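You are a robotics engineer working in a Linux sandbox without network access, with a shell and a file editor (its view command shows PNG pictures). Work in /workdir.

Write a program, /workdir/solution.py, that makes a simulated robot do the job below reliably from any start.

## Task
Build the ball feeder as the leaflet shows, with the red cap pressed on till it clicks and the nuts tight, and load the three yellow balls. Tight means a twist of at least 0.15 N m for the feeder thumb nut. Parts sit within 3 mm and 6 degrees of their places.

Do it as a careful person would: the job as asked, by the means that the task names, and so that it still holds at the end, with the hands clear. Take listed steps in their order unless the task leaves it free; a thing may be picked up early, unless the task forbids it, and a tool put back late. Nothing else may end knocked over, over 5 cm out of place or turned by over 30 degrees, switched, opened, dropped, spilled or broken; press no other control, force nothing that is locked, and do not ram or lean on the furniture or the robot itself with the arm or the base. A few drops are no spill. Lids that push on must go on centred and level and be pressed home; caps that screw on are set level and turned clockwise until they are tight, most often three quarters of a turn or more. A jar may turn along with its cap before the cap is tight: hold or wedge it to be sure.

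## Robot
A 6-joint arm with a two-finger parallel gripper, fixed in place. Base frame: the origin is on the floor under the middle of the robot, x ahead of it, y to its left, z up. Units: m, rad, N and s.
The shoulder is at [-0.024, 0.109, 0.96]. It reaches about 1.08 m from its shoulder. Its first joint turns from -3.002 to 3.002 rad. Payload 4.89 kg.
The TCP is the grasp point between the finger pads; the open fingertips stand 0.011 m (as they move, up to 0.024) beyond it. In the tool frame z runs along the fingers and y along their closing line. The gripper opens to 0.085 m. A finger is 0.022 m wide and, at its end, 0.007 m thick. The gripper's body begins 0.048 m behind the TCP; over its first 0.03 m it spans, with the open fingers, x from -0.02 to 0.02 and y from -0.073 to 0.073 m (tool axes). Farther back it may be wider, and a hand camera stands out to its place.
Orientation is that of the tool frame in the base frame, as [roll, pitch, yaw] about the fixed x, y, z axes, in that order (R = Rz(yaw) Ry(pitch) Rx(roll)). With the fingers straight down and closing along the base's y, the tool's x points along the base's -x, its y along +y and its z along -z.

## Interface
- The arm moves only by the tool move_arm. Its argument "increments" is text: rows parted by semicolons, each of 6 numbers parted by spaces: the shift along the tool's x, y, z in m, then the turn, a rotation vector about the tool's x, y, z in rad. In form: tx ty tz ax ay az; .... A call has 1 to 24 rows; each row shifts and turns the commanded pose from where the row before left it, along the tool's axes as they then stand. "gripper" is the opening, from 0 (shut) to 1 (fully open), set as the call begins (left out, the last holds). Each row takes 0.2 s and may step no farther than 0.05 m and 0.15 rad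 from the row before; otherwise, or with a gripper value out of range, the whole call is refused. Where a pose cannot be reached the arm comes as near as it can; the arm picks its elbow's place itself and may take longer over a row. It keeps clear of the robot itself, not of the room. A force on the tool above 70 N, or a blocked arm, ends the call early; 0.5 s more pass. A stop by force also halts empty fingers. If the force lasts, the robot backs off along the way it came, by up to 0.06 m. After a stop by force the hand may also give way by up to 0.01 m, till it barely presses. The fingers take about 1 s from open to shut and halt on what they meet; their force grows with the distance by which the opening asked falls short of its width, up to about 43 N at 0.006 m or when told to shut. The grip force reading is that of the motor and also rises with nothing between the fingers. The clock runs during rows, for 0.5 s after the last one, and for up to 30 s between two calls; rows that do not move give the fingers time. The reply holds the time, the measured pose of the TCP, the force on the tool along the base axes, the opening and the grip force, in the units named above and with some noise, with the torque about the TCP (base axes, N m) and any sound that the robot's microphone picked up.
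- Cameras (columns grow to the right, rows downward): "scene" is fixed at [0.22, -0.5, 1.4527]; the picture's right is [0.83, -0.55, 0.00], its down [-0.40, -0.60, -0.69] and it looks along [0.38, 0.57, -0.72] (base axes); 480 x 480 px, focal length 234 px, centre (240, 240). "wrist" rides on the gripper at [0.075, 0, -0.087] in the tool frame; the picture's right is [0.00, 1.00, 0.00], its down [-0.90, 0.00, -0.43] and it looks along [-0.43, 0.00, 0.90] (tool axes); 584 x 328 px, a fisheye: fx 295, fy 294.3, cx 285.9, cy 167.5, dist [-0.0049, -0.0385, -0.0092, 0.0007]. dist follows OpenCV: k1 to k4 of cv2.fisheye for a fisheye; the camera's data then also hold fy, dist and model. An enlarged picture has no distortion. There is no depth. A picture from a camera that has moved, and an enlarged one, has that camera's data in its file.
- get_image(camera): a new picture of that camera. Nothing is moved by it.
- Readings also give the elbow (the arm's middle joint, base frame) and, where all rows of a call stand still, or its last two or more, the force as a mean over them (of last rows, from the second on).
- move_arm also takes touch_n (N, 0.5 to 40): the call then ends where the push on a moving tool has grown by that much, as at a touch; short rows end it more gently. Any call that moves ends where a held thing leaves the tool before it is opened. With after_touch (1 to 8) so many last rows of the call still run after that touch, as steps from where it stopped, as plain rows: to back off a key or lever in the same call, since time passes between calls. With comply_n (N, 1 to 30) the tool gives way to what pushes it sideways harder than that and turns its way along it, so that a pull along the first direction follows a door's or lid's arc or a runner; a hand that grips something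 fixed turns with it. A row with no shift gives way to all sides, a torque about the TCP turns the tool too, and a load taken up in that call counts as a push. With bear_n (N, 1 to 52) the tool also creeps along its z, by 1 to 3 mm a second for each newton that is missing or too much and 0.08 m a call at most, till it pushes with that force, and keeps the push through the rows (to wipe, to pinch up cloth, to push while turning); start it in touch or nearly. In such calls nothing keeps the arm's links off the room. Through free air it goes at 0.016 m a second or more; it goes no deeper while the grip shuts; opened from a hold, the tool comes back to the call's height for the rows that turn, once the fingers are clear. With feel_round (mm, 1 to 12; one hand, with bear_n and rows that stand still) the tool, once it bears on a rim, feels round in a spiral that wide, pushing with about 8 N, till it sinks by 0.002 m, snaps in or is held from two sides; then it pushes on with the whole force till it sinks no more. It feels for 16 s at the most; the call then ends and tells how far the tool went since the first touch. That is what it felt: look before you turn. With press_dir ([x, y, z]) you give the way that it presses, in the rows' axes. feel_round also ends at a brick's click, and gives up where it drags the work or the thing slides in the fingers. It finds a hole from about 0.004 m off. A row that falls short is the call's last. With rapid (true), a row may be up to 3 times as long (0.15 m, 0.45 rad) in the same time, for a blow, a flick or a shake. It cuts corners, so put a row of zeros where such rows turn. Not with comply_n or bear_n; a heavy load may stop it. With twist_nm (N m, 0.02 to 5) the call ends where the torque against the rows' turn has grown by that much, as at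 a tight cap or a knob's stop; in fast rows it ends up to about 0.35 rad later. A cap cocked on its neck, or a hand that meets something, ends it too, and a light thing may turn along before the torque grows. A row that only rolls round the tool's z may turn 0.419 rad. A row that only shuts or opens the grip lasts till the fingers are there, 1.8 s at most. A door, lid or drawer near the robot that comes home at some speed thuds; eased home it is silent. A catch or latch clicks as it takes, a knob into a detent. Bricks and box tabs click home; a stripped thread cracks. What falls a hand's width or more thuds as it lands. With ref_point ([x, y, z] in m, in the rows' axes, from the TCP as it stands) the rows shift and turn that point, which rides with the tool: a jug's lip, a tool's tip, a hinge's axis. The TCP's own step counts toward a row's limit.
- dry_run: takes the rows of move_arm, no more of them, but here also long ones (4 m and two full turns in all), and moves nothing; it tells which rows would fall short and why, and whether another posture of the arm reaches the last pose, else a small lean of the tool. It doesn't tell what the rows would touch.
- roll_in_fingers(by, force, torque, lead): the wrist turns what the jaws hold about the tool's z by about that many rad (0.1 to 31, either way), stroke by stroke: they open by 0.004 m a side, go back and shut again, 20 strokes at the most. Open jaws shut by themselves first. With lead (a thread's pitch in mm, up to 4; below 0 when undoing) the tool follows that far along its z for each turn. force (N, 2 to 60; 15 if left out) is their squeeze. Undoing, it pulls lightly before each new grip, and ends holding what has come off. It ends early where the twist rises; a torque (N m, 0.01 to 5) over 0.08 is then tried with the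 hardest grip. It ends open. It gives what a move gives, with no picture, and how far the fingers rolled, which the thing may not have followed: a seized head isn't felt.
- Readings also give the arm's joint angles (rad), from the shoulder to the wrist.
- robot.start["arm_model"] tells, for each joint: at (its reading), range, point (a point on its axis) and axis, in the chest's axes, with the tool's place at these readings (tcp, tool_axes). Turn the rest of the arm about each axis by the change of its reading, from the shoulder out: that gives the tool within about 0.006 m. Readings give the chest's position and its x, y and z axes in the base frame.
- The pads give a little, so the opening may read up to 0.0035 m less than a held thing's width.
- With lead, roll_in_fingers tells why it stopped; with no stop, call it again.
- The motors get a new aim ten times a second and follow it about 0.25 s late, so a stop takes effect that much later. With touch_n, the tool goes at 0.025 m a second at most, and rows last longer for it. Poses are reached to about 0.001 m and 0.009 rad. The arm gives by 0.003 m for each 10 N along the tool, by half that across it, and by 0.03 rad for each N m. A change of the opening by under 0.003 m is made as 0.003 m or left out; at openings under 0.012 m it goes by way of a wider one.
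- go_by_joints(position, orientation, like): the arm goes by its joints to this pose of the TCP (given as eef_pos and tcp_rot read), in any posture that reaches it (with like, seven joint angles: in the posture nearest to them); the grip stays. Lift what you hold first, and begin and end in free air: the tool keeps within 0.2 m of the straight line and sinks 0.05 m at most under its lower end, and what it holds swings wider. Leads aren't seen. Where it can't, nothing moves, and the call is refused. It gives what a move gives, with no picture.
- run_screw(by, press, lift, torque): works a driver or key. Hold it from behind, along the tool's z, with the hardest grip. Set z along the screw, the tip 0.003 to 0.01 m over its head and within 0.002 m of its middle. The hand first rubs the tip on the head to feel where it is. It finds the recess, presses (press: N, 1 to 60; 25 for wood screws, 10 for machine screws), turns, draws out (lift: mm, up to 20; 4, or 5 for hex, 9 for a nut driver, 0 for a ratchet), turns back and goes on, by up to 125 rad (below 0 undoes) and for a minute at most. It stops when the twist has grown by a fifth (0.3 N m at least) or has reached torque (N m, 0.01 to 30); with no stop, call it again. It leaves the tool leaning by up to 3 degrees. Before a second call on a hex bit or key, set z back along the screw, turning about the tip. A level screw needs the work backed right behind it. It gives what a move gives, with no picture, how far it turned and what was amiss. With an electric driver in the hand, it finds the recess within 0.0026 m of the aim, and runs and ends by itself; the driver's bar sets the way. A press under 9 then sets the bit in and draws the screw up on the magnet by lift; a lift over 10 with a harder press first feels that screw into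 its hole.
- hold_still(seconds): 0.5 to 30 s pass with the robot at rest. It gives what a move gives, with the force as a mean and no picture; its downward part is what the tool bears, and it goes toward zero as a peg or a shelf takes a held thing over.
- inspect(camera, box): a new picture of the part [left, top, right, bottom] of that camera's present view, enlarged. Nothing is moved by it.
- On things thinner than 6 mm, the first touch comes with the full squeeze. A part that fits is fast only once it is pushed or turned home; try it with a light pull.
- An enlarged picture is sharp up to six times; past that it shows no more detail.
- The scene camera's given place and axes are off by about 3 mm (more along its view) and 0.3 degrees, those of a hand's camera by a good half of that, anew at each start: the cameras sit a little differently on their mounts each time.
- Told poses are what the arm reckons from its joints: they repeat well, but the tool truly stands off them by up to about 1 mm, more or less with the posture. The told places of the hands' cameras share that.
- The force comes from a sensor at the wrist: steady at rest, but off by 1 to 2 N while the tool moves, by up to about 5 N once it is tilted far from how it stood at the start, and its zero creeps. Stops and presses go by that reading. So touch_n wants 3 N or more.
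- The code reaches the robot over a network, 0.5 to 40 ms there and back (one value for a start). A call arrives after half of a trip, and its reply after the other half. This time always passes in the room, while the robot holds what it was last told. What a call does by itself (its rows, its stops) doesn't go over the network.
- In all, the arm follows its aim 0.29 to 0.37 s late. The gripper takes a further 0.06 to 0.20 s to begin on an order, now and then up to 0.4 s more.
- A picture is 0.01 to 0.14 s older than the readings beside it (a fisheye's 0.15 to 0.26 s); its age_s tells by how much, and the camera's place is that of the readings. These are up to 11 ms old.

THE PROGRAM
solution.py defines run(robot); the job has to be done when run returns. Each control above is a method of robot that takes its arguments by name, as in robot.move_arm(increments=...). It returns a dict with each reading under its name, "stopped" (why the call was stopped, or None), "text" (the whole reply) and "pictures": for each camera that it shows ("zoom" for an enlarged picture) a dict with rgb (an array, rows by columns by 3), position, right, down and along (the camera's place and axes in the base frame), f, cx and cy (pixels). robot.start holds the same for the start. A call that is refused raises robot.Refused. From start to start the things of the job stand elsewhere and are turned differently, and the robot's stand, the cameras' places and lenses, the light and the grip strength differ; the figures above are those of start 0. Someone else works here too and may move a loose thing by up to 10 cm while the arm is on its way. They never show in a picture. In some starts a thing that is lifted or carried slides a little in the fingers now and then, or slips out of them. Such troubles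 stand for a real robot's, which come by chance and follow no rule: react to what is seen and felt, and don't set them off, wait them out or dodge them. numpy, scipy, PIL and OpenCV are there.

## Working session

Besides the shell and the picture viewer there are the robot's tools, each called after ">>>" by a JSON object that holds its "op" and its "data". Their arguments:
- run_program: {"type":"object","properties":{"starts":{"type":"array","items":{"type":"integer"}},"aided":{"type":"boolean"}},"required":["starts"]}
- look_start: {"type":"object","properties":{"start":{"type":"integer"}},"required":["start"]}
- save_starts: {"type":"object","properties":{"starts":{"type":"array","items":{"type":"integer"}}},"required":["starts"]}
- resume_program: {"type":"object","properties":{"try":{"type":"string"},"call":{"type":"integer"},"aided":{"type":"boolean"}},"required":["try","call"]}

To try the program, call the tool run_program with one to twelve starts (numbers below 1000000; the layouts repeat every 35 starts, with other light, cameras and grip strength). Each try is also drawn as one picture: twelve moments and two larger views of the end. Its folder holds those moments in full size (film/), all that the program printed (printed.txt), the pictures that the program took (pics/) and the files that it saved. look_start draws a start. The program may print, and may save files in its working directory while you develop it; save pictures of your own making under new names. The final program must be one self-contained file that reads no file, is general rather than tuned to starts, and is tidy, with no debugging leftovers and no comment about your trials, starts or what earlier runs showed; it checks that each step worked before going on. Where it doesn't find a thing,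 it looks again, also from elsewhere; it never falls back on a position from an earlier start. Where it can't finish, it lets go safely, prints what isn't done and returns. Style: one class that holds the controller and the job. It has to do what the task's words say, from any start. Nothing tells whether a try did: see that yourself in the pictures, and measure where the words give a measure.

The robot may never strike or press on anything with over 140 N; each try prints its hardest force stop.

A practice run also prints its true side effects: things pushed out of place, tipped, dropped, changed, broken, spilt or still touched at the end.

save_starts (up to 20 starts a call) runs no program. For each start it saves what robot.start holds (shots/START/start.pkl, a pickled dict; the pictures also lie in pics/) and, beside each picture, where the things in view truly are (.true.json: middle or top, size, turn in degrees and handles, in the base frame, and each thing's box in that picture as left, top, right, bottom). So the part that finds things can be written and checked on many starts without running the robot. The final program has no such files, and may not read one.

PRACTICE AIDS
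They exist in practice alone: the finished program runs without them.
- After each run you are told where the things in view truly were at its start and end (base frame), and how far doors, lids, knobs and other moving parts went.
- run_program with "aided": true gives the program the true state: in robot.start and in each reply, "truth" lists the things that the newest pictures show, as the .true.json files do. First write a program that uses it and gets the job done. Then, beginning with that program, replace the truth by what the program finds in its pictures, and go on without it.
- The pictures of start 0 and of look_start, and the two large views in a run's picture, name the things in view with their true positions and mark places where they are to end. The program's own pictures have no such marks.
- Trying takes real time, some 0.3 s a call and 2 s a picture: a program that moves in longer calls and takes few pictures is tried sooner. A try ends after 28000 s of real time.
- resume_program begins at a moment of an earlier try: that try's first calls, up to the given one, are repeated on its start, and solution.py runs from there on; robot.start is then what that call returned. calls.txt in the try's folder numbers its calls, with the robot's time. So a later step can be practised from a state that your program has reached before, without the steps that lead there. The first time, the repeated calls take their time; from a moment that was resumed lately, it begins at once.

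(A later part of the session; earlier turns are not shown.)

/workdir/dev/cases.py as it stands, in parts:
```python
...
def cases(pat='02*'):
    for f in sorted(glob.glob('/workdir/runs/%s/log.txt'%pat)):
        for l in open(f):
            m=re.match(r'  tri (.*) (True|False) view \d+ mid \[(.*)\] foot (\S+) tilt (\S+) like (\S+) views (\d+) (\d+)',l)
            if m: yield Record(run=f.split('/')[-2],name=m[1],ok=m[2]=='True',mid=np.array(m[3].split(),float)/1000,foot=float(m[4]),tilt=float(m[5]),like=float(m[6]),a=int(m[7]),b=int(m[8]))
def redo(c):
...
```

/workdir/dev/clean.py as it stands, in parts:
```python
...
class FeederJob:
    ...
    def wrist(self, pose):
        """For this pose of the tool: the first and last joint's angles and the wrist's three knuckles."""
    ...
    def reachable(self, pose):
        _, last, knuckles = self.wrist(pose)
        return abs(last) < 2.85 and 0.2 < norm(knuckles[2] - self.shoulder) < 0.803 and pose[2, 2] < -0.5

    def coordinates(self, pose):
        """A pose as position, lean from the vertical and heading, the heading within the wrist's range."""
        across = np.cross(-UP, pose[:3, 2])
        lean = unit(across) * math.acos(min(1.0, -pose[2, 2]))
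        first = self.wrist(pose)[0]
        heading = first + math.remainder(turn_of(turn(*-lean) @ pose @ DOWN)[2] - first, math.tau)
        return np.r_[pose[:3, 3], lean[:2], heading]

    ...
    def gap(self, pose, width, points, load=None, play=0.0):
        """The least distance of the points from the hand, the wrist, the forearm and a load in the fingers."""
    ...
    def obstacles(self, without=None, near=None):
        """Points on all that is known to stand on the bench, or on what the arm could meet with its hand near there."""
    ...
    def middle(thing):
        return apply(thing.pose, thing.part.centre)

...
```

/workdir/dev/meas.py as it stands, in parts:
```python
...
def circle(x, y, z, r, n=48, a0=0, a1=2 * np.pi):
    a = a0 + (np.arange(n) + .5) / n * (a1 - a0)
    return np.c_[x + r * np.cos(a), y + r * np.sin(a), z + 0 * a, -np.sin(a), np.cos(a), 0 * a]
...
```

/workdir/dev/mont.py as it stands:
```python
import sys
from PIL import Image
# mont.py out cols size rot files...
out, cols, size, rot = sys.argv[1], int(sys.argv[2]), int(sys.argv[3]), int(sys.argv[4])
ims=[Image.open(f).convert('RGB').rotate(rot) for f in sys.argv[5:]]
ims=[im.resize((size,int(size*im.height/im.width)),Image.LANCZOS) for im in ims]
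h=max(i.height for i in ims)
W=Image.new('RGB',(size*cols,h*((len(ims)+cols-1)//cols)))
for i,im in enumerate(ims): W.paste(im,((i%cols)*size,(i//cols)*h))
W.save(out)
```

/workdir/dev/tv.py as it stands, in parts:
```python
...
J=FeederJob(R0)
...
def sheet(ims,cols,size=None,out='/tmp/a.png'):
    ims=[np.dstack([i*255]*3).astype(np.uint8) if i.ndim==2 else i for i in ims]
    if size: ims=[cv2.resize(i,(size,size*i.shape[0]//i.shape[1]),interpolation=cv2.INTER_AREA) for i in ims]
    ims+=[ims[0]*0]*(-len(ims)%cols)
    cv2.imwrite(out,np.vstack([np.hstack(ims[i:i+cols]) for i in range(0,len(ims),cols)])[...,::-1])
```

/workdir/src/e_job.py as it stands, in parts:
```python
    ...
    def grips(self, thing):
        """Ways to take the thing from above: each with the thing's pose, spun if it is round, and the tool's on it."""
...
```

```bash
cd /workdir; cat >> dev/cases.py <<'E'
def plot(marks=()):
    pts=J.obstacles(); im=np.zeros((900,1200,3),np.uint8)
    for p in pts[np.argsort(pts[:,2])]: cv2.circle(im,(int(800-p[1]*1000),int(1200-p[0]*1000)),2,[int(c) for c in cv2.applyColorMap(np.uint8([[np.clip((p[2]-J.bench)/.2,0,1)*200+55]]),cv2.COLORMAP_JET)[0,0][::-1]],-1)
    for q in marks: cv2.circle(im,(int(800-q[1]*1000),int(1200-q[0]*1000)),9,(255,255,255),2)
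    for k,s in J.boards: cv2.polylines(im,[np.int32([(800-p[1]*1000,1200-p[0]*1000) for p in (k,k+s[0],k+s[0]+s[1],k+s[1])])],True,(200,200,200),1)
    return im
E
cat > /tmp/t10.py <<'E'
exec(open('/workdir/dev/cases.py').read())
for c in cases('026_start22'):
    if c.b==56:
        t,a,b=redo(c); points=J.obstacles(without=t,near=J.middle(t)); marks=[]
        for g in J.grips(t):
            T=g.pose@g.tool
            if J.reachable(T):
                k=J.wrist(T)[2]; marks+=k
                print(np.degrees(J.coordinates(T)[3:]),'gap %.0f'%(1000*J.gap(T,g.width,points,play=.01)),[round(1000*cdist(points,[x]).min()) for x in k],points[cdist(points,[k[2]]).argmin()], k[2])
        print([(x.part.name,round(x.score,2)) for x in J.loose])
        sheet([plot(marks)],1,900)
E
python3 /tmp/t10.py; python3 dev/mont.py /tmp/b.png 3 400 0 runs/026_start22/d0{19,21,23,54}_scan.jpg runs/026_start22/d05[0-3]*.jpg 2>&1 | tail -1; ls runs/026_start22/d0[0-5]*
```

```text
[  7.73 -34.14  12.75] gap -49 [208, 157, 53] [0.67 0.41 0.98] [0.7  0.45 0.98]
[  9.93 -43.89  12.75] gap -40 [193, 162, 41] [0.67 0.41 0.94] [0.68 0.45 0.94]
[ 12.14 -53.64  12.75] gap -33 [188, 155, 42] [0.67 0.41 0.9 ] [0.67 0.45 0.89]
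[  7.73 -34.14 192.75] gap -49 [208, 157, 53] [0.67 0.41 0.98] [0.7  0.45 0.98]
[('ball', np.float32(3.75)), ('collar', np.float32(3.72)), ('short spacer', np.float32(3.69)), ('nut', np.float32(3.68)), ('short spacer', np.float32(3.65)), ('long spacer', np.float32(3.53)), ('ball ring', np.float32(3.45)), ('tube', np.float32(2.8)), ('motor', np.float32(2.54)), ('long spacer', np.float32(3.72)), ('cap', np.float32(3.58)), ('long spacer', np.float32(3.58)), ('short spacer', np.float32(3.36)), ('tube', np.float32(2.94)), ('motor', np.float32(2.71)), ('motor', np.float32(2.42)), ('top deck', np.float32(3.58)), ('lower deck', np.float32(3.49)), ('pocket disc', np.float32(3.43)), ('motor', np.float32(3.12)), ('motor', np.float32(2.42)), ('ball', np.float32(3.79)), ('ball', np.float32(3.68)), ('nut', np.float32(3.56)), ('nut', np.float32(2.64)), ('motor', np.float32(2.63)), ('motor', np.float32(3.21)), ('collar', np.float32(2.59))]
runs/026_start22/d006_measure_base_base.jpg
runs/026_start22/d008_measure_base_base.jpg
runs/026_start22/d011_measure_base_base.jpg
runs/026_start22/d013_measure_base_base.jpg
runs/026_start22/d016_measure_base_base.jpg
runs/026_start22/d019_scan.jpg
runs/026_start22/d021_scan.jpg
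runs/026_start22/d023_scan.jpg
runs/026_start22/d025_scan.jpg
runs/026_start22/d027_tri_chute.jpg
runs/026_start22/d031_confirm_chute.jpg
runs/026_start22/d037_hand_chute.jpg
runs/026_start22/d040_hand_chute.jpg
runs/026_start22/d041_check_base_base.jpg
runs/026_start22/d051_seated_chute.jpg
runs/026_start22/d054_scan.jpg
runs/026_start22/d056_tri_motor.jpg
runs/026_start22/d059_scan.jpg
```

View /tmp/a.png

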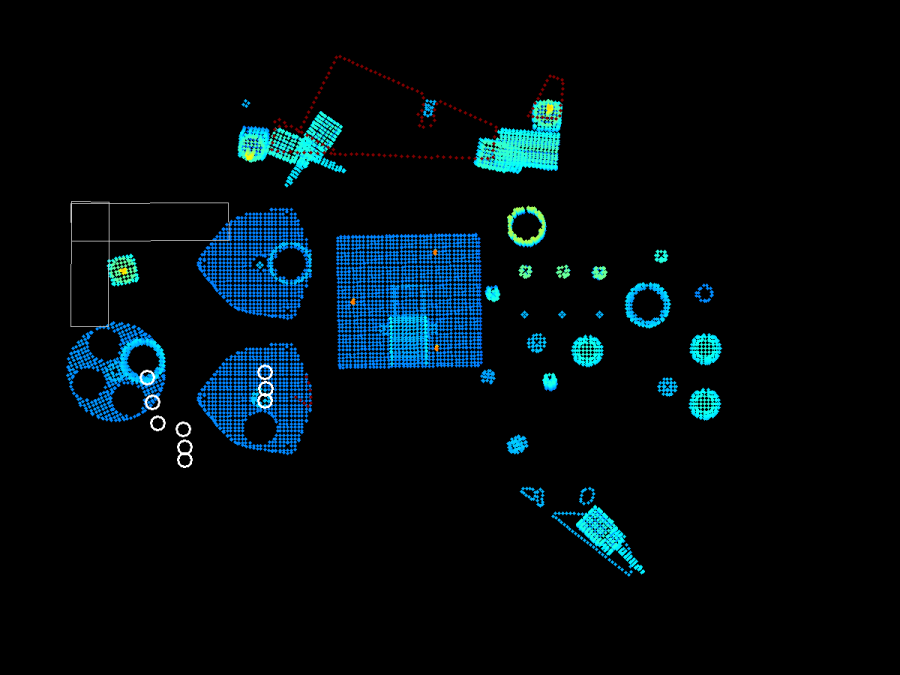

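```bash
cd /workdir; python3 dev/mont.py /tmp/b.png 2 584 0 runs/026_start22/d0{19,21,23,54}_scan.jpg; grep -E "  scan (19|21|23|25|54) " runs/026_start22/log.txt | cut -c1-300
```

```text
  scan 19 3.3s long spacer 3.81, nut 3.78, ball 3.78, ball 3.75, long spacer 3.74, collar 3.72, chute 3.70, short spacer 3.69, nut 3.68, short spacer 3.65, cap 3.59, long spacer 3.53, ball 3.47, ball ring 3.45, short spacer 3.44, tube 2.80, tube 2.58, motor 2.54
  scan 21 7.1s long spacer 3.72, cap 3.58, long spacer 3.58, short spacer 3.36, top deck 3.16, tube 2.94, tube 2.74, motor 2.71, motor 2.42
  scan 23 6.1s top deck 3.58, motor 3.50, lower deck 3.49, pocket disc 3.43, motor 3.12, motor 2.42
  scan 25 2.5s ball 3.79, chute 3.79, ball 3.68, nut 3.56, nut 2.64, motor 2.63
  scan 54 1.3s motor 3.21, collar 2.59
```

View /tmp/b.png

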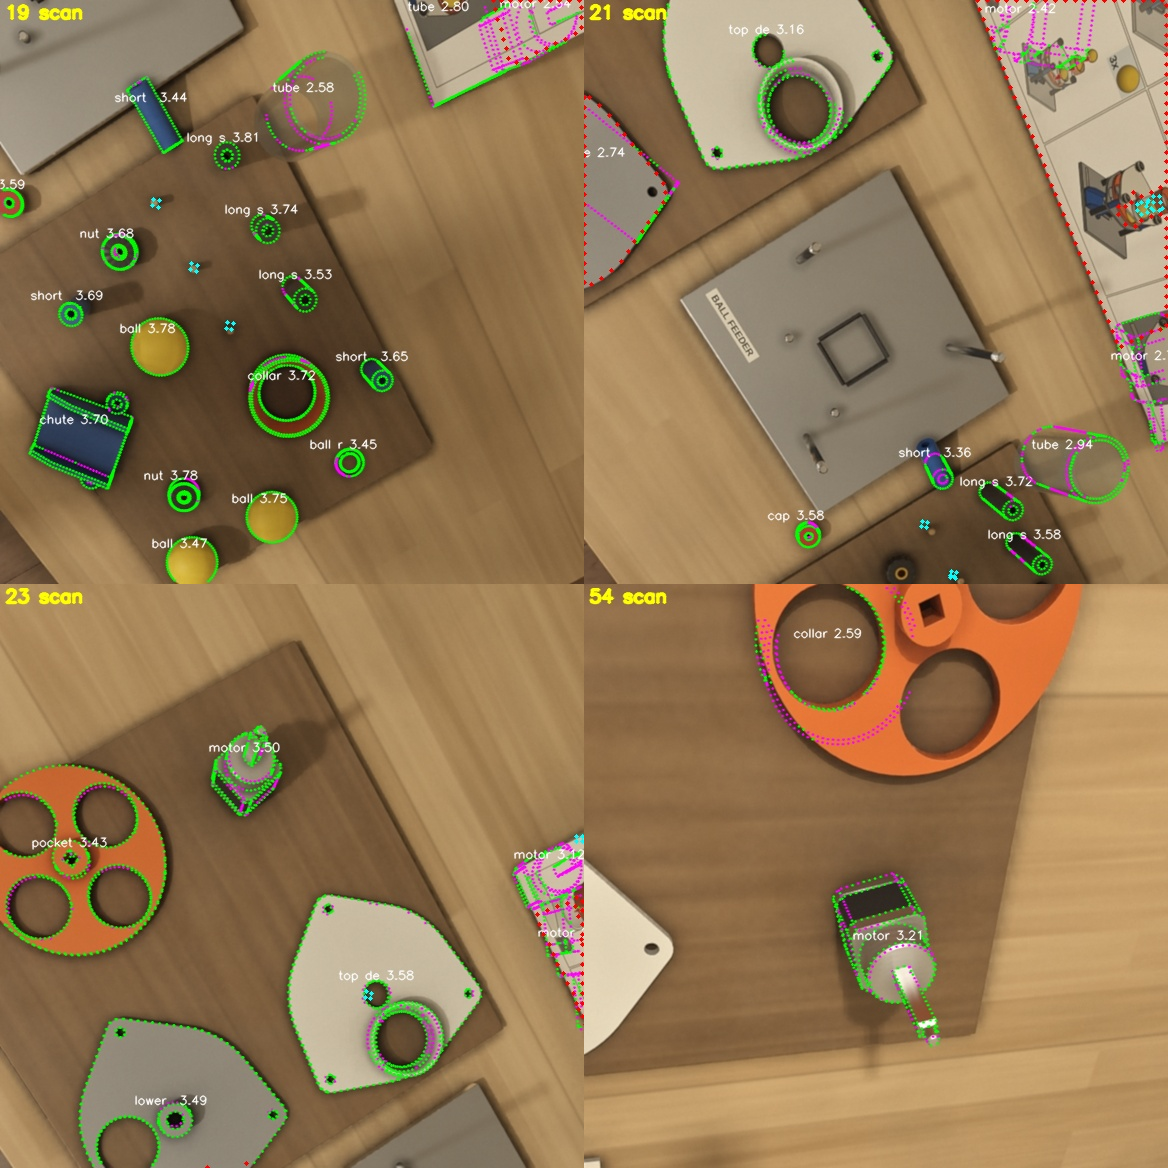

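```bash
cd /workdir; for s in 29; do grep -E "^(STEP|MISHAP|END|Trace)|  (plan|spot|tri|lower|fit confirm)" runs/026_start$s/log.txt | sed -n '/STEP 1 /,/STEP 2/p;/STEP 12 /,$p' | cut -c1-170 | head -75; done; grep -E "^(STEP|MISHAP|END|Trace)|  (plan|spot|tri|lower|fit confirm)" runs/026_start27/log.txt | sed -n '/STEP 7 /,/STEP 8/p' | cut -c1-170
```

```text
STEP 1 motor after call 49 wall 163
  tri motor True view 54 mid [894.56 626.44 788.28] foot 8.3 tilt 0.0 like 2.68 views 52 54 0.8s
  spot [656.63 183.16 740.28]
  tri motor True view 64 mid [894.4  626.23 788.28] foot 8.3 tilt 0.0 like 2.71 views 62 64 0.8s
  plan motor 0.1s cost 3.81 width 43 play 10 firm 1.00 low 34.6 take [ 31.82 -31.82  45.  ] put [ 11.65 -43.47  15.  ] to tilt 0
  fit confirm motor view 67 share 0.67 like 2.33 moved [-0.46  0.42 -0.  ] [ 0.01 -0.01  0.38] 
  lower left 0.9
  tri motor True view 86 mid [657.16 182.5  780.28] foot 0.3 tilt 0.0 like 2.67 views 84 86 1.0s
  plan motor 0.0s cost 0.19 width 8 play 10 firm 1.00 low 62.0 take [-0.   -0.   40.06] put [-0.03 -0.   -3.22] to tilt 0
  fit confirm motor view 89 share 0.64 like 2.39 moved [-0.08  0.11  0.  ] [-0.01 -0.02  0.28] 
  lower left -0.7
STEP 2 long spacer after call 108 wall 297
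STEP 12 nut after call 392 wall 1043
  tri nut True view 397 mid [732.02 -65.85 756.28] foot 8.2 tilt 0.0 like 2.83 views 395 397 1.5s
  spot [707.8   58.77 740.28]
  tri nut True view 404 mid [731.94 -66.01 756.28] foot 8.2 tilt 0.0 like 2.82 views 402 404 1.6s
  plan nut 0.3s cost 0.15 width 24 play 10 firm 1.00 low 12.0 take [  0.    -0.   -16.05] put [  0.   0. -15.] to tilt 0
  fit confirm nut view 408 share 0.60 like 2.47 moved [0.08 0.4  0.  ] [ 0.    0.   -0.22] 
  lower left 7.8
  tri nut True view 431 mid [708.56  58.19 756.28] foot 8.2 tilt 0.0 like 2.88 views 429 431 1.5s
  spot [643.35 156.74 740.28]
  tri nut True view 441 mid [708.24  58.21 756.28] foot 8.2 tilt 0.0 like 2.84 views 439 441 1.4s
  plan nut 0.2s cost 0.01 width 24 play 10 firm 1.00 low 12.0 take [-0.   -0.   -6.43] put [0. 0. 0.] to tilt 0
  fit confirm nut view 445 share 0.55 like 2.48 moved [0.01 0.04 0.  ] [-0.   -0.   -0.03] 
  lower left 0.2
  tri nut True view 463 mid [644.28 156.31 748.28] foot 0.2 tilt 0.0 like 2.81 views 461 463 1.9s
  spot [652.89 326.41 740.28]
  tri nut True view 473 mid [644.63 156.17 748.28] foot 0.2 tilt 0.0 like 2.85 views 471 473 2.1s
  plan nut 0.2s cost 0.02 width 24 play 10 firm 1.00 low 4.0 take [-0.   -0.    9.83] put [-0.  0. 15.] to tilt 0
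  fit confirm nut view 477 share 0.58 like 2.41 moved [-0.45  0.3  -0.  ] [-0.   -0.    0.11] 
  lower left 0.5
  tri nut True view 495 mid [653.1  326.53 748.28] foot 0.2 tilt 0.0 like 2.82 views 493 495 1.7s
  spot [633.62 169.03 740.28]
  tri nut True view 504 mid [653.08 326.82 748.28] foot 0.2 tilt 0.0 like 2.79 views 502 504 1.7s
  plan nut 0.2s cost 0.02 width 24 play 10 firm 1.00 low 4.0 take [-0.   -0.    8.03] put [-0. -0.  0.] to tilt 0
  fit confirm nut view 508 share 0.02 like 0.82 moved [-0.11  2.06  0.  ] [-0.    0.    0.01] 
MISHAP the nut does not show where it was
STEP 12 nut after call 509 wall 1319
  tri nut True view 514 mid [822.15   5.68 756.28] foot 8.2 tilt 0.0 like 2.88 views 512 514 1.5s
  spot [712.35  72.17 740.28]
  tri nut True view 524 mid [822.15   5.53 756.28] foot 8.2 tilt 0.0 like 2.86 views 522 524 1.7s
  plan nut 0.3s cost 0.16 width 24 play 10 firm 1.00 low 12.0 take [-0.   -0.   51.34] put [ 0. -0.  0.] to tilt 0
  fit confirm nut view 528 share 0.58 like 2.53 moved [-0.13  0.02  0.  ] [ 0.   0.  -0.1] 
MISHAP the fingers did not close on the nut
STEP 12 nut after call 535 wall 1386
  tri nut True view 540 mid [820.95   7.3  756.28] foot 8.2 tilt 0.0 like 2.86 views 538 540 1.5s
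  spot [706.85  31.37 740.28]
  tri nut True view 547 mid [820.96   7.32 756.28] foot 8.2 tilt 0.0 like 2.84 views 545 547 1.7s
  plan nut 0.3s cost 0.15 width 24 play 10 firm 1.00 low 12.0 take [-0.   -0.   59.82] put [ 0.  0. -0.] to tilt 0
  fit confirm nut view 551 share 0.56 like 2.50 moved [-0.38  0.1   0.  ] [ 0.    0.   -0.17] 
MISHAP the fingers did not close on the nut
STEP 12 nut after call 556 wall 1444
  tri nut True view 561 mid [865.26 -43.44 756.28] foot 8.2 tilt 0.0 like 2.86 views 559 561 1.6s
  spot [705.05  51.59 740.28]
  tri nut True view 568 mid [865.19 -43.43 756.28] foot 8.2 tilt 0.0 like 2.85 views 566 568 1.8s
  plan nut 0.3s cost 0.13 width 24 play 10 firm 1.00 low 12.0 take [-0.   -0.   42.81] put [-0. -0.  0.] to tilt 0
  fit confirm nut view 572 share 0.59 like 2.50 moved [-0.27  0.18  0.  ] [ 0.01  0.   -0.03] 
  lower left 7.8
  tri nut True view 592 mid [704.21  51.54 756.28] foot 8.2 tilt 0.0 like 2.88 views 590 592 1.8s
  spot [657.23 168.06 740.28]
  tri nut True view 604 mid [704.24  51.64 756.28] foot 8.2 tilt 0.0 like 2.86 views 602 604 1.8s
  plan nut 0.3s cost 0.01 width 24 play 10 firm 1.00 low 12.0 take [-0.   -0.    1.06] put [ 0. -0.  0.] to tilt 0
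  fit confirm nut view 608 share 0.59 like 2.53 moved [-0.17  0.07  0.  ] [ 0.   -0.   -0.16] 
  lower left -0.1
  tri nut True view 627 mid [657.44 168.36 748.28] foot 0.2 tilt 0.0 like 2.80 views 625 627 1.9s
  spot [701.56  37.05 740.28]
  tri nut True view 639 mid [657.12 168.26 748.28] foot 0.2 tilt 0.0 like 2.81 views 637 639 2.0s
  plan nut 0.3s cost 0.02 width 24 play 10 firm 1.00 low 4.0 take [-0.    0.    9.14] put [ 0. -0.  0.] to tilt 0
  fit confirm nut view 643 share 0.61 like 2.34 moved [-0.05 -0.11  0.  ] [-0.   -0.   -0.12] 
  lower left 8.1
  tri nut True view 664 mid [701.99  37.42 756.28] foot 8.2 tilt 0.0 like 2.87 views 662 664 1.5s
  spot [629.88 125.16 740.28]
  tri nut True view 674 mid [701.96  37.3  756.28] foot 8.2 tilt 0.0 like 2.89 views 672 674 1.7s
  plan nut 0.2s cost 0.16 width 24 play 10 firm 1.00 low 12.0 take [-0.    0.   -2.79] put [-0.  0.  0.] to tilt 0
  fit confirm nut view 678 share 0.58 like 2.52 moved [-0.23  0.1   0.  ] [ 0.   -0.   -0.14] 
STEP 7 cap after call 224 wall 631
  tri cap True view 229 mid [536.95 110.27 746.52] foot 0.2 tilt 180.0 like 2.86 views 227 229 1.3s
  spot [622.72 505.18 740.02]
  tri cap True view 240 mid [536.91 110.31 746.52] foot 0.2 tilt 180.0 like 2.95 views 238 240 1.0s
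  plan cap 0.1s cost 3.95 width 17 play 10 firm 0.53 low 1.5 take [  8.33 -34.    13.76] put [  9.04  33.76 -15.  ] to tilt 110
  fit confirm cap view 244 share 0.70 like 2.54 moved [-1.26 -0.58 -0.  ] [-0.    0.   -0.05] 
  lower left 3.7
  tri cap True view 266 mid [628.   506.03 756.69] foot 8.2 tilt 90.0 like 2.90 views 264 266 1.2s
  spot [590.24 446.89 740.02]
  tri cap True view 277 mid [627.97 505.62 756.52] foot 8.2 tilt 90.0 like 2.79 views 275 277 1.3s
  plan cap 0.1s cost 1.16 width 17 play 10 firm 0.95 low 9.5 take [ -0.    -0.   -16.04] put [19.37 -5.19 75.  ] to tilt 110
  fit confirm cap view 281 share 0.00 like 0.00 moved [ 0.24 -0.05  0.  ] [0. 0. 0.] 
MISHAP the cap does not show where it was
STEP 7 cap after call 282 wall 765
  tri cap True view 287 mid [627.98 565.12 756.52] foot 8.2 tilt 90.0 like 2.73 views 285 287 1.2s
  spot [628.95 474.6  740.02]
  tri cap True view 298 mid [627.9  564.86 756.67] foot 8.2 tilt 90.0 like 2.79 views 296 298 1.4s
  plan cap 0.0s cost 0.39 width 13 play 10 firm 1.00 low 10.7 take [0.   0.   1.37] put [ 0.  0. 60.] to tilt 90
  fit confirm cap view 302 share 0.71 like 2.36 moved [-0.41 -0.21 -0.  ] [0.01 0.   0.62] 
  lower left 5.5
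  tri cap True view 324 mid [629.14 474.09 756.7 ] foot 8.2 tilt 90.0 like 2.88 views 322 324 1.3s
  spot [598.83 577.51 740.02]
  tri cap True view 335 mid [628.98 473.79 756.7 ] foot 8.2 tilt 90.0 like 2.89 views 333 335 1.2s
  plan cap 0.0s cost 0.37 width 17 play 10 firm 0.95 low 9.5 take [ -0.    -0.   -28.79] put [-0. -0. 30.] to tilt 90
  fit confirm cap view 339 share 0.76 like 2.67 moved [-0.47  0.45 -0.  ] [-0.   -0.   -0.13] 
  lower left 7.9
  tri cap True view 360 mid [599.69 577.13 756.38] foot 8.2 tilt 90.0 like 2.89 views 358 360 1.2s
  spot [629.35 481.58 740.02]
  tri cap True view 371 mid [599.19 577.3  756.68] foot 8.2 tilt 90.0 like 2.87 views 369 371 1.3s
  plan cap 0.1s cost 0.37 width 17 play 10 firm 0.95 low 9.5 take [ 0.   -0.   29.74] put [ -0.   0. -30.] to tilt 90
  fit confirm cap view 375 share 0.80 like 2.73 moved [ 0.02 -0.5  -0.  ] [ 0.   -0.    0.09] 
  lower left 6.1
  tri cap True view 397 mid [627.4  478.55 756.68] foot 8.2 tilt 90.0 like 2.80 views 395 397 1.3s
  spot [603.74 425.61 740.02]
  tri cap True view 408 mid [627.34 478.58 756.52] foot 8.2 tilt 90.0 like 2.79 views 406 408 1.2s
  plan cap 0.1s cost 0.37 width 17 play 10 firm 0.95 low 9.5 take [ -0.    -0.   -29.91] put [ 0. -0. 30.] to tilt 90
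  fit confirm cap view 412 share 0.79 like 2.71 moved [-0.62 -0.13 -0.  ] [-0.   -0.01  0.12] 
  lower left 9.1
  tri cap True view 432 mid [604.93 426.98 756.67] foot 8.2 tilt 90.0 like 2.80 views 430 432 1.3s
  spot [652.43 521.03 740.02]
  tri cap True view 443 mid [605.12 427.07 756.48] foot 8.2 tilt 90.0 like 2.88 views 441 443 1.1s
  plan cap 0.0s cost 3.62 width 17 play 10 firm 0.79 low 9.5 take [ 16.53 -30.85  28.18] put [-33.76  -9.04 105.  ] to tilt 20
  fit confirm cap view 446 share 0.77 like 2.75 moved [-1.4  -1.01 -0.  ] [ 0.   -0.    0.06] 
  lower left 7.4
MISHAP the cap can not be taken the right way
STEP 7 cap after call 463 wall 1147
  tri cap True view 468 mid [654.56 523.72 754.52] foot 8.2 tilt 0.0 like 3.11 views 466 468 1.3s
  plan cap 0.4s cost 1.32 width 17 play 10 firm 1.00 low 10.0 take [ 0.   -0.   29.43] put [ 0.08 -0.04 14.11] to tilt 0
  fit confirm cap view 472 share 0.88 like 2.85 moved [-1.   -0.46 -0.  ] [ 0.   -0.   -0.03] 
  lower left 0.7
STEP 8 short spacer after call 496 wall 1205
```

```bash
cd /workdir && wc -l src/*.py && cat src/a_head.py
```

```text
  185 src/a_head.py
  252 src/b_arm.py
  428 src/c_vision.py
  303 src/d_world.py
  510 src/e_job.py
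 1678 total
"""Builds the ball feeder as its leaflet shows and loads it with the three yellow balls.

Every part has a solid model. Parts are spotted by colour and outline in the hand camera's
pictures and located by fitting the model's edges. Poses are 4 x 4 matrices in the base frame.
"""
import collections
import contextlib
import itertools
import math
from types import SimpleNamespace as Record

import cv2
import numpy as np
from scipy import ndimage
from scipy.spatial.distance import cdist
from scipy.spatial.transform import Rotation

MM = 0.001
UP = np.array([0.0, 0.0, 1.0])
DOWN = np.diag([-1.0, 1.0, -1.0, 1.0])      # the tool's orientation with the fingers straight down
BENCH_HEIGHT = 0.74     # nominal; measured on the feeder's base
BOARD = 0.008           # thickness of the boards that hold the parts


def shift(x=0.0, y=0.0, z=0.0):
    pose = np.eye(4)
    pose[:3, 3] = x, y, z
    return pose


def turn(x=0.0, y=0.0, z=0.0):
    """The pose that turns by this rotation vector."""
    pose = np.eye(4)
    pose[:3, :3] = cv2.Rodrigues(np.array([x, y, z], float))[0]
    return pose


def turn_of(pose):
    return Rotation.from_matrix(pose[:3, :3]).as_rotvec()


def placed(pose, point):
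    """The same orientation at another point."""
    pose = pose.copy()
    pose[:3, 3] = point
    return pose


def apply(pose, points):
    return points @ pose[:3, :3].T + pose[:3, 3]


def unit(vectors):
    return vectors / np.maximum(np.linalg.norm(vectors, axis=-1, keepdims=True), 1e-12)


def ramp(values, low, high):
    return np.clip((values - low) / (high - low), 0, 1)


def tilt_of(pose):
    return math.acos(min(1.0, max(-1.0, pose[2, 2])))


inverse = np.linalg.inv
norm = np.linalg.norm


def prism(outline, *levels, role='solid', sideways=False):
    """A convex piece in mm: the hull of circles (x, y, r), widened at each level (z, by).

    Its role is 'solid', 'hole', 'paint' or, if it is brass, 'inlay'.
    A sideways piece has its outline in y, z and runs along x.
    """
    return Record(outline=np.array(outline, float) * MM, levels=np.array(levels, float) * MM,
                  role=role, axes=[2, 0, 1] if sideways else [0, 1, 2])


def lathe(*levels, at=(0, 0), role='solid'):
    return prism([(*at, 0)], *levels, role=role)


def bore(radius, low, high, at=(0, 0)):
    return lathe((low, radius), (high, radius), at=at, role='hole')


def box(x, y):
    return [(x, y, 0), (-x, y, 0), (-x, -y, 0), (x, -y, 0)]


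RODS = [(37.0, 64.09), (-74.0, 0.0), (37.0, -64.09)]
DECK = [prism([(0, 0, 68)] + [(*rod, 10) for rod in RODS], (0, 0), (5, 0))]
DECK_HOLES = [bore(3.4, 0, 5, rod) for rod in RODS]
MOTOR_BODY = [(s * a, t * b, 0) for s in (1, -1) for t in (1, -1) for a, b in ((17.5, 13.9), (13.9, 17.5))]
CHUTE_WALL = [(31, 0, 0), (31, 32, 0), (-13, 25.5, 0), (-31, 15, 0), (-31, 0, 0)]
CHUTE_FLOOR = [(31, 0, 0), (31, 16, 0), (-31, 3, 0), (-31, 0, 0)]
LABEL = [(x, y, 0) for x in (-87.9, -31.95) for y in (-70.5, -61.4)]

# name: colour, number of turns about z that look alike (0: round), whether both ends are alike, pieces
SHAPES = {
    'base': ('grey', 1, False, [
        prism(box(94.05, 87.43), (0, 0.7), (12, 0)), prism(LABEL, (12, 0), role='paint'),
        prism(box(21.2, 21.2), (12, 0), (17, 0)), prism(box(18.2, 18.2), (12, 0), (17, 0), role='hole'),
        *[lathe((12, 3), (20.5, 3), (22, 1.9), at=(x, -36)) for x in (-32, 32)],
        *[lathe((12, 2.95), (136.5, 2.95), (138, 2), at=rod) for rod in RODS]]),
    'chute': ('blue', 1, False, [
        prism(CHUTE_FLOOR, (-21.7, 0), (21.7, 0), sideways=True),
        *[prism(CHUTE_WALL, (x, 0), (x + 3.05, 0), sideways=True) for x in (-24.75, 21.7)],
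        *[lathe((0, 7.5), (6, 7.5), at=(x, 17)) for x in (-32, 32)],
        *[bore(3.4, 0, 6, (x, 17)) for x in (-32, 32)]]),
    'motor': ('neutral', 4, False, [
        prism(MOTOR_BODY, (0, 0), (8, 0), (32, 0), (40, 0)), lathe((40, 16), (56, 16), (57, 15)),
        prism(box(2.8, 2.8), (57, 1.2), (98, 1.2), (100, 0)), lathe((100, 2.6), (106.5, 2.4))]),
    'long spacer': ('black', 0, True, [lathe((0, 7.5), (62, 7.5)), bore(3.4, 0, 62)]),
    'lower deck': ('grey', 1, False, [
        *DECK, *DECK_HOLES, bore(22.5, 0, 5, (0, -40)), lathe((5, 12), (19, 12)), bore(6.3, 0, 19)]),
    'pocket disc': ('orange', 4, False, [
        lathe((0, 65), (8, 65)), *[bore(22, 0, 8, at) for at in ((40, 0), (0, 40), (-40, 0), (0, -40))],
        lathe((8, 12), (18, 12)), prism(box(4.15, 4.15), (0, 0), (18, 0), role='hole')]),
    'cap': ('red', 0, False, [lathe((0, 8.5), (8, 8.5), (11.5, 8.5), (13, 7)), bore(2.8, 0, 7)]),
    'short spacer': ('blue', 0, True, [lathe((0, 7.5), (42, 7.5)), bore(3.4, 0, 42)]),
    'top deck': ('grey', 1, False, [
        *DECK, *DECK_HOLES, bore(10.4, 0, 5), lathe((5, 28), (17, 28), at=(40, 0)),
        lathe((5, 24.7), (17, 26), at=(40, 0), role='hole'), bore(21.4, 0, 5, (40, 0))]),
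    'nut': ('black and brass', 0, False, [
        lathe((0, 8), (4, 8)), lathe((4, 11.5), (15.3, 11.5), (16, 10.9)), bore(3.4, 0, 16),
        lathe((16, 4.9), role='inlay'), lathe((0, 4.9), role='inlay')]),
    'tube': ('clear', 0, True, [lathe((0, 24.2), (80, 24.2)), bore(21.2, 0, 80)]),
    'collar': ('orange', 0, False, [
        lathe((0, 27.5), (10, 27.5), (26, 29.5)), bore(24.6, 0, 8),
        lathe((8, 21.4), (10, 21.4), (26, 27.9), role='hole')]),
    'ball': ('yellow', 0, True, [
        lathe(*[(20 - 20 * math.cos(a), 20 * math.sin(a)) for a in np.linspace(0, math.pi, 13)])]),
    'ball ring': ('black and brass', 0, True, [lathe((0, 11), (3, 11)), bore(7.5, 0, 3)]),
}

VIVID = ('blue', 'red', 'orange', 'yellow')
JAW_PLAY = 0.010        # by how much the open fingers clear a part
BALL_SQUEEZE = 0.0025   # the balls are hollow and crack in a full grip
NUT_RUN = 0.006         # how far above its seat a nut meets the thread
NUT_TORQUE = 0.25
LEANS = [0] + [s * a for a in (8, 16, 24, 35, 45, 55, 90, 125, 135, 145) for s in (1, -1)] + [180]
ANY = range(0, 360, 15)
ACROSS = np.arange(-6.75, 7, 0.5)[:, None] * MM * UP    # a line across the face of a small part
# name: where the fingertips go (mm, part frame), the heights between which the pads can bear, the width there,
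# and the headings of the jaws (degrees; 0 closes along y)
GRIPS = {
    'chute': ((0, 20, 14), (0, 30), 49.5, (90, 270)),
    'motor': ((0, 0, 62), (57, 98), 8, (0, 90, 180, 270)),
    'long spacer': ((0, 0, 51), (0, 62), 15, ANY),
    'lower deck': ((0, 0, 7), (5, 19), 24, ANY),
    'pocket disc': ((0, 0, 9.8), (10, 18), 24, ANY),
    'cap': ((0, 0, 2), (2, 11.5), 17, ANY),
    'short spacer': ((0, 0, 25), (0, 42), 15, ANY),
    'top deck': ((40, 0, 7), (7, 17), 56, (60, 75, 90, 105, 120, 240, 255, 270, 285, 300)),
    'nut': ((0, 0, 4), (4, 15.3), 23.5, ANY),
    'tube': ((0, 0, 52), (0, 80), 48.4, ANY),
    'collar': ((0, 0, 10), (18, 26), 59, ANY),
    'ball': ((0, 0, 15), (17, 22), 40, ANY),
}


def step(name, x, y, z, lead_in, on='base', drop=0, steepest=1.0):
    """A part's seat (mm, in the frame of the base), how far above it the part first engages, the part
    that centres it, how far above the seat the fingers have to let go, and how far the hand may lean."""
    return Record(name=name, seat=shift(x * MM, y * MM, z * MM), lead_in=lead_in * MM, on=on, drop=drop * MM,
                  steepest=steepest)


STEPS = [
    step('chute', 0, -53, 12, 10),
    step('motor', 0, 0, 12, 5),
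    *[step('long spacer', *rod, 12, 126, drop=7) for rod in RODS],
    step('lower deck', 0, 0, 74, 64),
    step('pocket disc', 0, 0, 93, 26, on='motor'),
    step('cap', 0, 0, 111.5, 7, on='motor'),
    *[step('short spacer', *rod, 79, 59) for rod in RODS],
    step('top deck', 0, 0, 121, 17),
    *[step('nut', *rod, 126, 12, steepest=0.02) for rod in RODS],
    step('tube', 40, 0, 126, 12),
    step('collar', 40, 0, 196.3, 10, on='tube'),
    *[step('ball', 40, 0, z, 225 - z, on='tube', drop=212 - z) for z in (79, 119, 159)],
]
```

```bash
cd /workdir && cat src/b_arm.py
```

```text
class FeederJob:
    """The arm's controller, the hand camera's vision and the steps of the leaflet."""

    def __init__(self, robot):
        self.robot = robot
        self.parts = {name: self.model(name, *shape) for name, shape in SHAPES.items()}
        self.held = None                    # the part in the fingers, with its pose in the tool frame
        self.sounds = ''                    # all that the microphone has picked up
        self.note(robot.start)
        self.order = self.tool              # the commanded pose, which the rows start from
        self.lens = robot.start['pictures']['wrist']
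        self.eye = inverse(self.tool) @ self.camera_pose(self.lens)
        self.mount = np.eye(4)              # the camera's true place, relative to its told one
        axis, shoulder = np.array(robot.start['arm_model']['point'][:2]) + robot.start['chest position']
        self.shoulder = np.r_[axis[:2], shoulder[2]]
        self.bench = BENCH_HEIGHT
        self.wood = None
        self.built = []                     # the base and all that is seated on it
        self.loose = []                     # parts seen lying about
        self.clutter = np.zeros((0, 3))     # whatever else stands on the bench: x, y, height
        self.boards = []                    # strips along the boards' edges: a corner and two sides
        self.bumps = np.zeros((0, 3))       # points where the fingers met something unseen
        self.visited = []                   # the places that parts were taken from
        self.strays = set()                 # the names of parts that may lie on the feeder itself
        self.base_lost = False
        self.delivered = False              # whether the present step's part may be on its seat
        self.doubts = []                    # places where a part was spotted but not confirmed

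    # ------------------------------------------------------------------ moving the arm

    def note(self, reply):
        """Takes over the readings of a reply; tells whether its call ran to the end."""
        self.reply = reply
        self.tool = shift(*reply['eef_pos'])
        self.tool[:3, :3] = Rotation.from_euler('xyz', reply['tcp_rot']).as_matrix()
        self.opening = reply['opening']
        self.sounds += str(reply.get('heard', ''))
        return not reply.get('stopped')

    def send(self, rows, **options):
        """Runs the rows; raises if the held part is lost, else tells whether they all ran."""
        for first in range(0, len(rows), 24):
            text = '; '.join(' '.join(f'{value:.6f}' for value in row) for row in rows[first:first + 24])
            finished = self.note(self.robot.move_arm(increments=text, **options))
            gone = 'left the tool' in (self.reply['stopped'] or '')
            if self.held and (not finished or self.opening < self.held.width - 0.0065):
                self.note(self.robot.hold_still(seconds=1.0))
            if self.held and (self.opening < 0.003 or gone and self.held.part.name == 'ball'):
                self.lose()
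            if 'leant on' in self.reply['text']:
                self.bumps = np.vstack([self.bumps, self.wrist(self.tool)[2][2] - 0.06 * UP])
                raise RuntimeError('the arm met something')
            if not finished:
                return False
        return True

    def lose(self):
        """Notes that the held part has fallen, and about where to look for it."""
        lost, self.held = self.held_thing(), None
        self.strays.add(lost.part.name)
        self.loose.append(Record(part=lost.part, score=2.4, view=None,
                                 pose=placed(lost.pose, np.r_[lost.pose[:2, 3], self.bench])))
        raise RuntimeError(f'the {lost.part.name} slipped out of the fingers')

    def wrist(self, pose):
        """For this pose of the tool: the first and last joint's angles and the wrist's three knuckles."""
        centre = pose[:3, 3] - 0.242 * pose[:3, 2]
        x, y, _ = centre - self.shoulder
        first = math.atan2(y, x) - math.asin(min(1.0, 0.1333 / math.hypot(x, y)))
        side = np.array([-math.sin(first), math.cos(first), 0.0])
        axis = unit(np.cross(pose[:3, 2], side))
        last = math.atan2(-axis @ pose[:3, 1], axis @ pose[:3, 0]) - math.pi
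        return first, math.remainder(last, math.tau), [centre, centre - 0.1 * axis, centre - 0.1 * axis - 0.1333 * side]

    def reachable(self, pose):
        _, last, knuckles = self.wrist(pose)
        return abs(last) < 2.85 and 0.2 < norm(knuckles[2] - self.shoulder) < 0.803 and pose[2, 2] < -0.5

    def coordinates(self, pose):
        """A pose as position, lean from the vertical and heading, the heading within the wrist's range."""
        across = np.cross(-UP, pose[:3, 2])
        lean = unit(across) * math.acos(min(1.0, -pose[2, 2]))
        first = self.wrist(pose)[0]
        heading = first + math.remainder(turn_of(turn(*-lean) @ pose @ DOWN)[2] - first, math.tau)
        return np.r_[pose[:3, 3], lean[:2], heading]

    @staticmethod
    def pose_at(coordinates):
        return shift(*coordinates[:3]) @ turn(*coordinates[3:5]) @ turn(z=coordinates[5]) @ DOWN

    def between(self, start, end, stride):
        """Evenly spaced poses after the start, up to the end."""
        start, end = self.coordinates(start), self.coordinates(end)
        change = end - start
        count = max(1, math.ceil(norm(change[:3]) / stride), math.ceil((norm(change[3:5]) + abs(change[5])) / 0.14))
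        return [self.pose_at(c) for c in np.linspace(start, end, count + 1)[1:]]

    def move(self, *poses, stride=0.04, settle=0, **options):
        """Goes straight from pose to pose; tells whether it got there."""
        path = [self.order]
        for pose in poses:
            path += self.between(path[-1], pose, stride)
        changes = [inverse(before) @ after for before, after in zip(path, path[1:])]
        finished = False
        try:
            finished = self.send([np.r_[c[:3, 3], turn_of(c)] for c in changes] + [np.zeros(6)] * settle, **options)
        finally:
            self.order = path[-1] if finished else self.nearest_on(path)
        return finished

    def nearest_on(self, path):
        """Where along the path the tool has come to stand."""
        marks = np.array([self.coordinates(pose) for pose in path])
        marks = np.vstack([np.linspace(a, b, 200) for a, b in zip(marks, marks[1:])])
        nearest = marks[norm((marks - self.coordinates(self.tool)) * [1, 1, 1, 0.1, 0.1, 0.1], axis=1).argmin()]
        pose = self.pose_at(nearest)
        return pose if norm((pose - self.tool)[:3, 3]) < 0.003 else self.tool

    def align(self, goal, point, tolerance=0.45 * MM):
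        """Trims the command until this point of the tool stands over where it does at the goal.

        The arm follows in steps of about a millimetre, so the best of a few tries is kept.
        """
        tries = []
        for _ in range(4):
            miss = apply(goal, point) - apply(self.tool, point)
            twist = turn_of(goal @ inverse(self.tool))
            twist *= norm(twist) > 0.0085
            miss *= [1, 1, abs(miss[2]) > MM]
            tries.append((norm(miss) + 0.1 * norm(twist), self.order))
            if tries[-1][0] < tolerance or len(tries) == 4:
                break
            self.move(placed(turn(*0.7 * twist) @ self.order, self.order[:3, 3] + miss * (0.9 if norm(miss) > MM else 0.5)))
        error, order = min(tries, key=lambda one: one[0])
        if error < tries[-1][0] - 0.1 * MM:
            self.move(order)
        self.order = goal

    def set_jaws(self, width):
        self.send([np.zeros(6)] * 2, gripper=min(1.0, width / 0.085))

    @staticmethod
    def raised(pose, by):
        return shift(z=by) @ pose

    def travel(self, goal, jaws=None, wary=0.0):
        """Goes to the goal over everything in between, and by feel for the wary last stretch down.

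        A part is carried no higher than need be.
        """
        width, points = max(self.opening, jaws or 0), self.obstacles()
        floor = self.headroom() if norm((goal - self.tool)[:2, 3]) > 0.06 else self.bench + 0.03
        path, heights = [self.order] + self.between(self.order, goal, 0.03), []
        for pose in path:
            if self.held:
                pose = self.raised(pose, min(self.order[2, 3], goal[2, 3]) - pose[2, 3])
            pose = self.raised(pose, max(0.0, floor - self.lowest(pose, width)))
            while self.gap(pose, width, points, self.held) < (0.022 if self.held else 0.01) and pose[2, 3] < self.bench + 0.4:
                pose = self.raised(pose, 0.015)
            heights.append(pose[2, 3])
        heights = ndimage.maximum_filter1d(heights, 3)
        heights[[0, -1]] = np.maximum(heights[[0, -1]], [self.order[2, 3], goal[2, 3]])
        heights = np.minimum(np.maximum.accumulate(heights), np.maximum.accumulate(heights[::-1])[::-1])
        path = [self.raised(pose, height - pose[2, 3]) for pose, height in zip(path, heights)]
        options = {} if jaws is None else {'gripper': min(1.0, jaws / 0.085)}
        wary = min(wary, heights[-1] - goal[2, 3])
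        arrived = heights[0] < self.order[2, 3] + MM or self.move(path[0], stride=0.025)
        arrived = arrived and self.move(*path[1:], self.raised(goal, wary), settle=0 if wary else 2, **options)
        if arrived and wary and not self.move(goal, stride=0.005, settle=2, touch_n=5):
            self.note_bump()
            arrived = False
        if not arrived:
            raise RuntimeError('the arm was stopped on its way')

    def headroom(self):
        """The height for an empty hand to travel at, or one that takes a load over any part whose place isn't known."""
        unknown = (collections.Counter(step.name for step in STEPS[len(self.built):])
                   - collections.Counter(t.part.name for t in self.loose if t.score > 2.75))
        return self.bench + (0.03 + max([0.03] + [self.parts[name].height for name in unknown]) if self.held else 0.16)

    def rise(self):
        """Goes straight up to the height for travelling."""
        self.move(self.raised(self.order, max(0.0, self.headroom() - self.lowest(self.order, self.opening))),
                  stride=0.015, settle=2)

    def note_bump(self):
        """Notes that one of the fingertips has met something unseen."""
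        y, z = self.opening / 2 + 0.004, self.fingertip(self.opening)
        self.bumps = np.vstack([self.bumps, apply(self.tool, np.array([(0, y, z), (0, -y, z)]))])

    # ------------------------------------------------------------------ room for the hand

    @staticmethod
    def fingertip(width):
        """How far the fingertips stand beyond the TCP at this opening."""
        return math.sqrt(0.0575 ** 2 - (width / 2 - 0.0055) ** 2) - 0.033

    def hand(self, width, play=0.0):
        """The half of the hand with y above zero, as boxes of low and high corner in the tool frame.

        With play, the fingers take up all the room from this width to that much more.
        """
        y, out, z = width / 2 / MM, (width + play) / 2 / MM, self.fingertip(width) / MM
        return MM * np.array([
            [(-11, y, z - 18), (11, out + 8, z)], [(-11, y, z - 37), (11, out + 14, z - 18)],
            [(-15, y, -48), (15, out + 26, z - 37)], [(-20, 0, -98), (20, max(64, out + 31), -48)],
            [(-38, 0, -200), (38, 38, -98)], [(-53, 0, -130), (0, 30, -81)],
            [(68, 0, -115), (102, 14, -74)], [(0, 0, -135), (102, 20, -98)]])

    def lowest(self, pose, width):
        """The height of the lowest point of the hand and of what it holds."""
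        boxes = self.hand(width)
        rise = pose[2, :3] * [1, -np.sign(pose[2, 1]), 1]
        height = pose[2, 3] + np.minimum(boxes[:, 0] * rise, boxes[:, 1] * rise).sum(1).min()
        if self.held:
            height = min(height, apply(pose @ self.held.pose, self.held.part.cloud)[:, 2].min())
        return height

    def gap(self, pose, width, points, load=None, play=0.0):
        """The least distance of the points from the hand, the wrist, the forearm and a load in the fingers."""
        knuckles = self.wrist(pose)[2]
        gap = min(knuckle[2] for knuckle in knuckles) - 0.06 - self.bench - BOARD
        reach = knuckles[2] - self.shoulder
        bend = math.sqrt(max(0.0, 0.408 ** 2 - reach @ reach / 4)) * unit(np.cross(reach, np.cross(UP, reach)))
        arm = np.vstack([knuckles[:2], np.linspace(knuckles[2], self.shoulder + reach / 2 + bend, 7)])
        high = points[points[:, 2] > arm[:, 2].min() - 0.1]
        if len(high):
            gap = min(gap, (cdist(high, arm).min(0) - np.r_[0.06, 0.065, [0.075] * 7]).min())
        local = apply(inverse(pose), points)
        local = local[(abs(local[:, :2]) < 0.15).all(1)]
        near = local[local[:, 2] < 0.05]
        near[:, 1] = abs(near[:, 1])
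        for low, high in self.hand(width, play):
            gap = min(gap, norm(np.maximum(0, np.maximum(low - near, near - high)), axis=1).min(initial=1))
        if load:
            inner = apply(inverse(load.pose), local)
            gap = min(gap, np.maximum(norm(inner[:, :2], axis=1) - load.part.radius,
                                      abs(inner[:, 2] - load.part.height / 2) - load.part.height / 2).min(initial=1))
        return gap

    def obstacles(self, without=None, near=None):
        """Points on all that is known to stand on the bench, or on what the arm could meet with its hand near there."""
        points = [apply(t.pose, t.part.cloud) for t in self.built + self.loose if t is not without]
        for level in (0.004, 0.013, 0.022, *np.arange(0.04, 0.25, 0.02)):
            feet = self.clutter[self.clutter[:, 2] >= level]
            points.append(np.c_[feet[:, :2], np.full(len(feet), self.bench + level)])
        points = np.vstack(points + [self.bumps])
        if near is None:
            return points
        return points[(norm(points - near, axis=1) < 0.45) | (points[:, 2] > self.bench + 0.04)]
```

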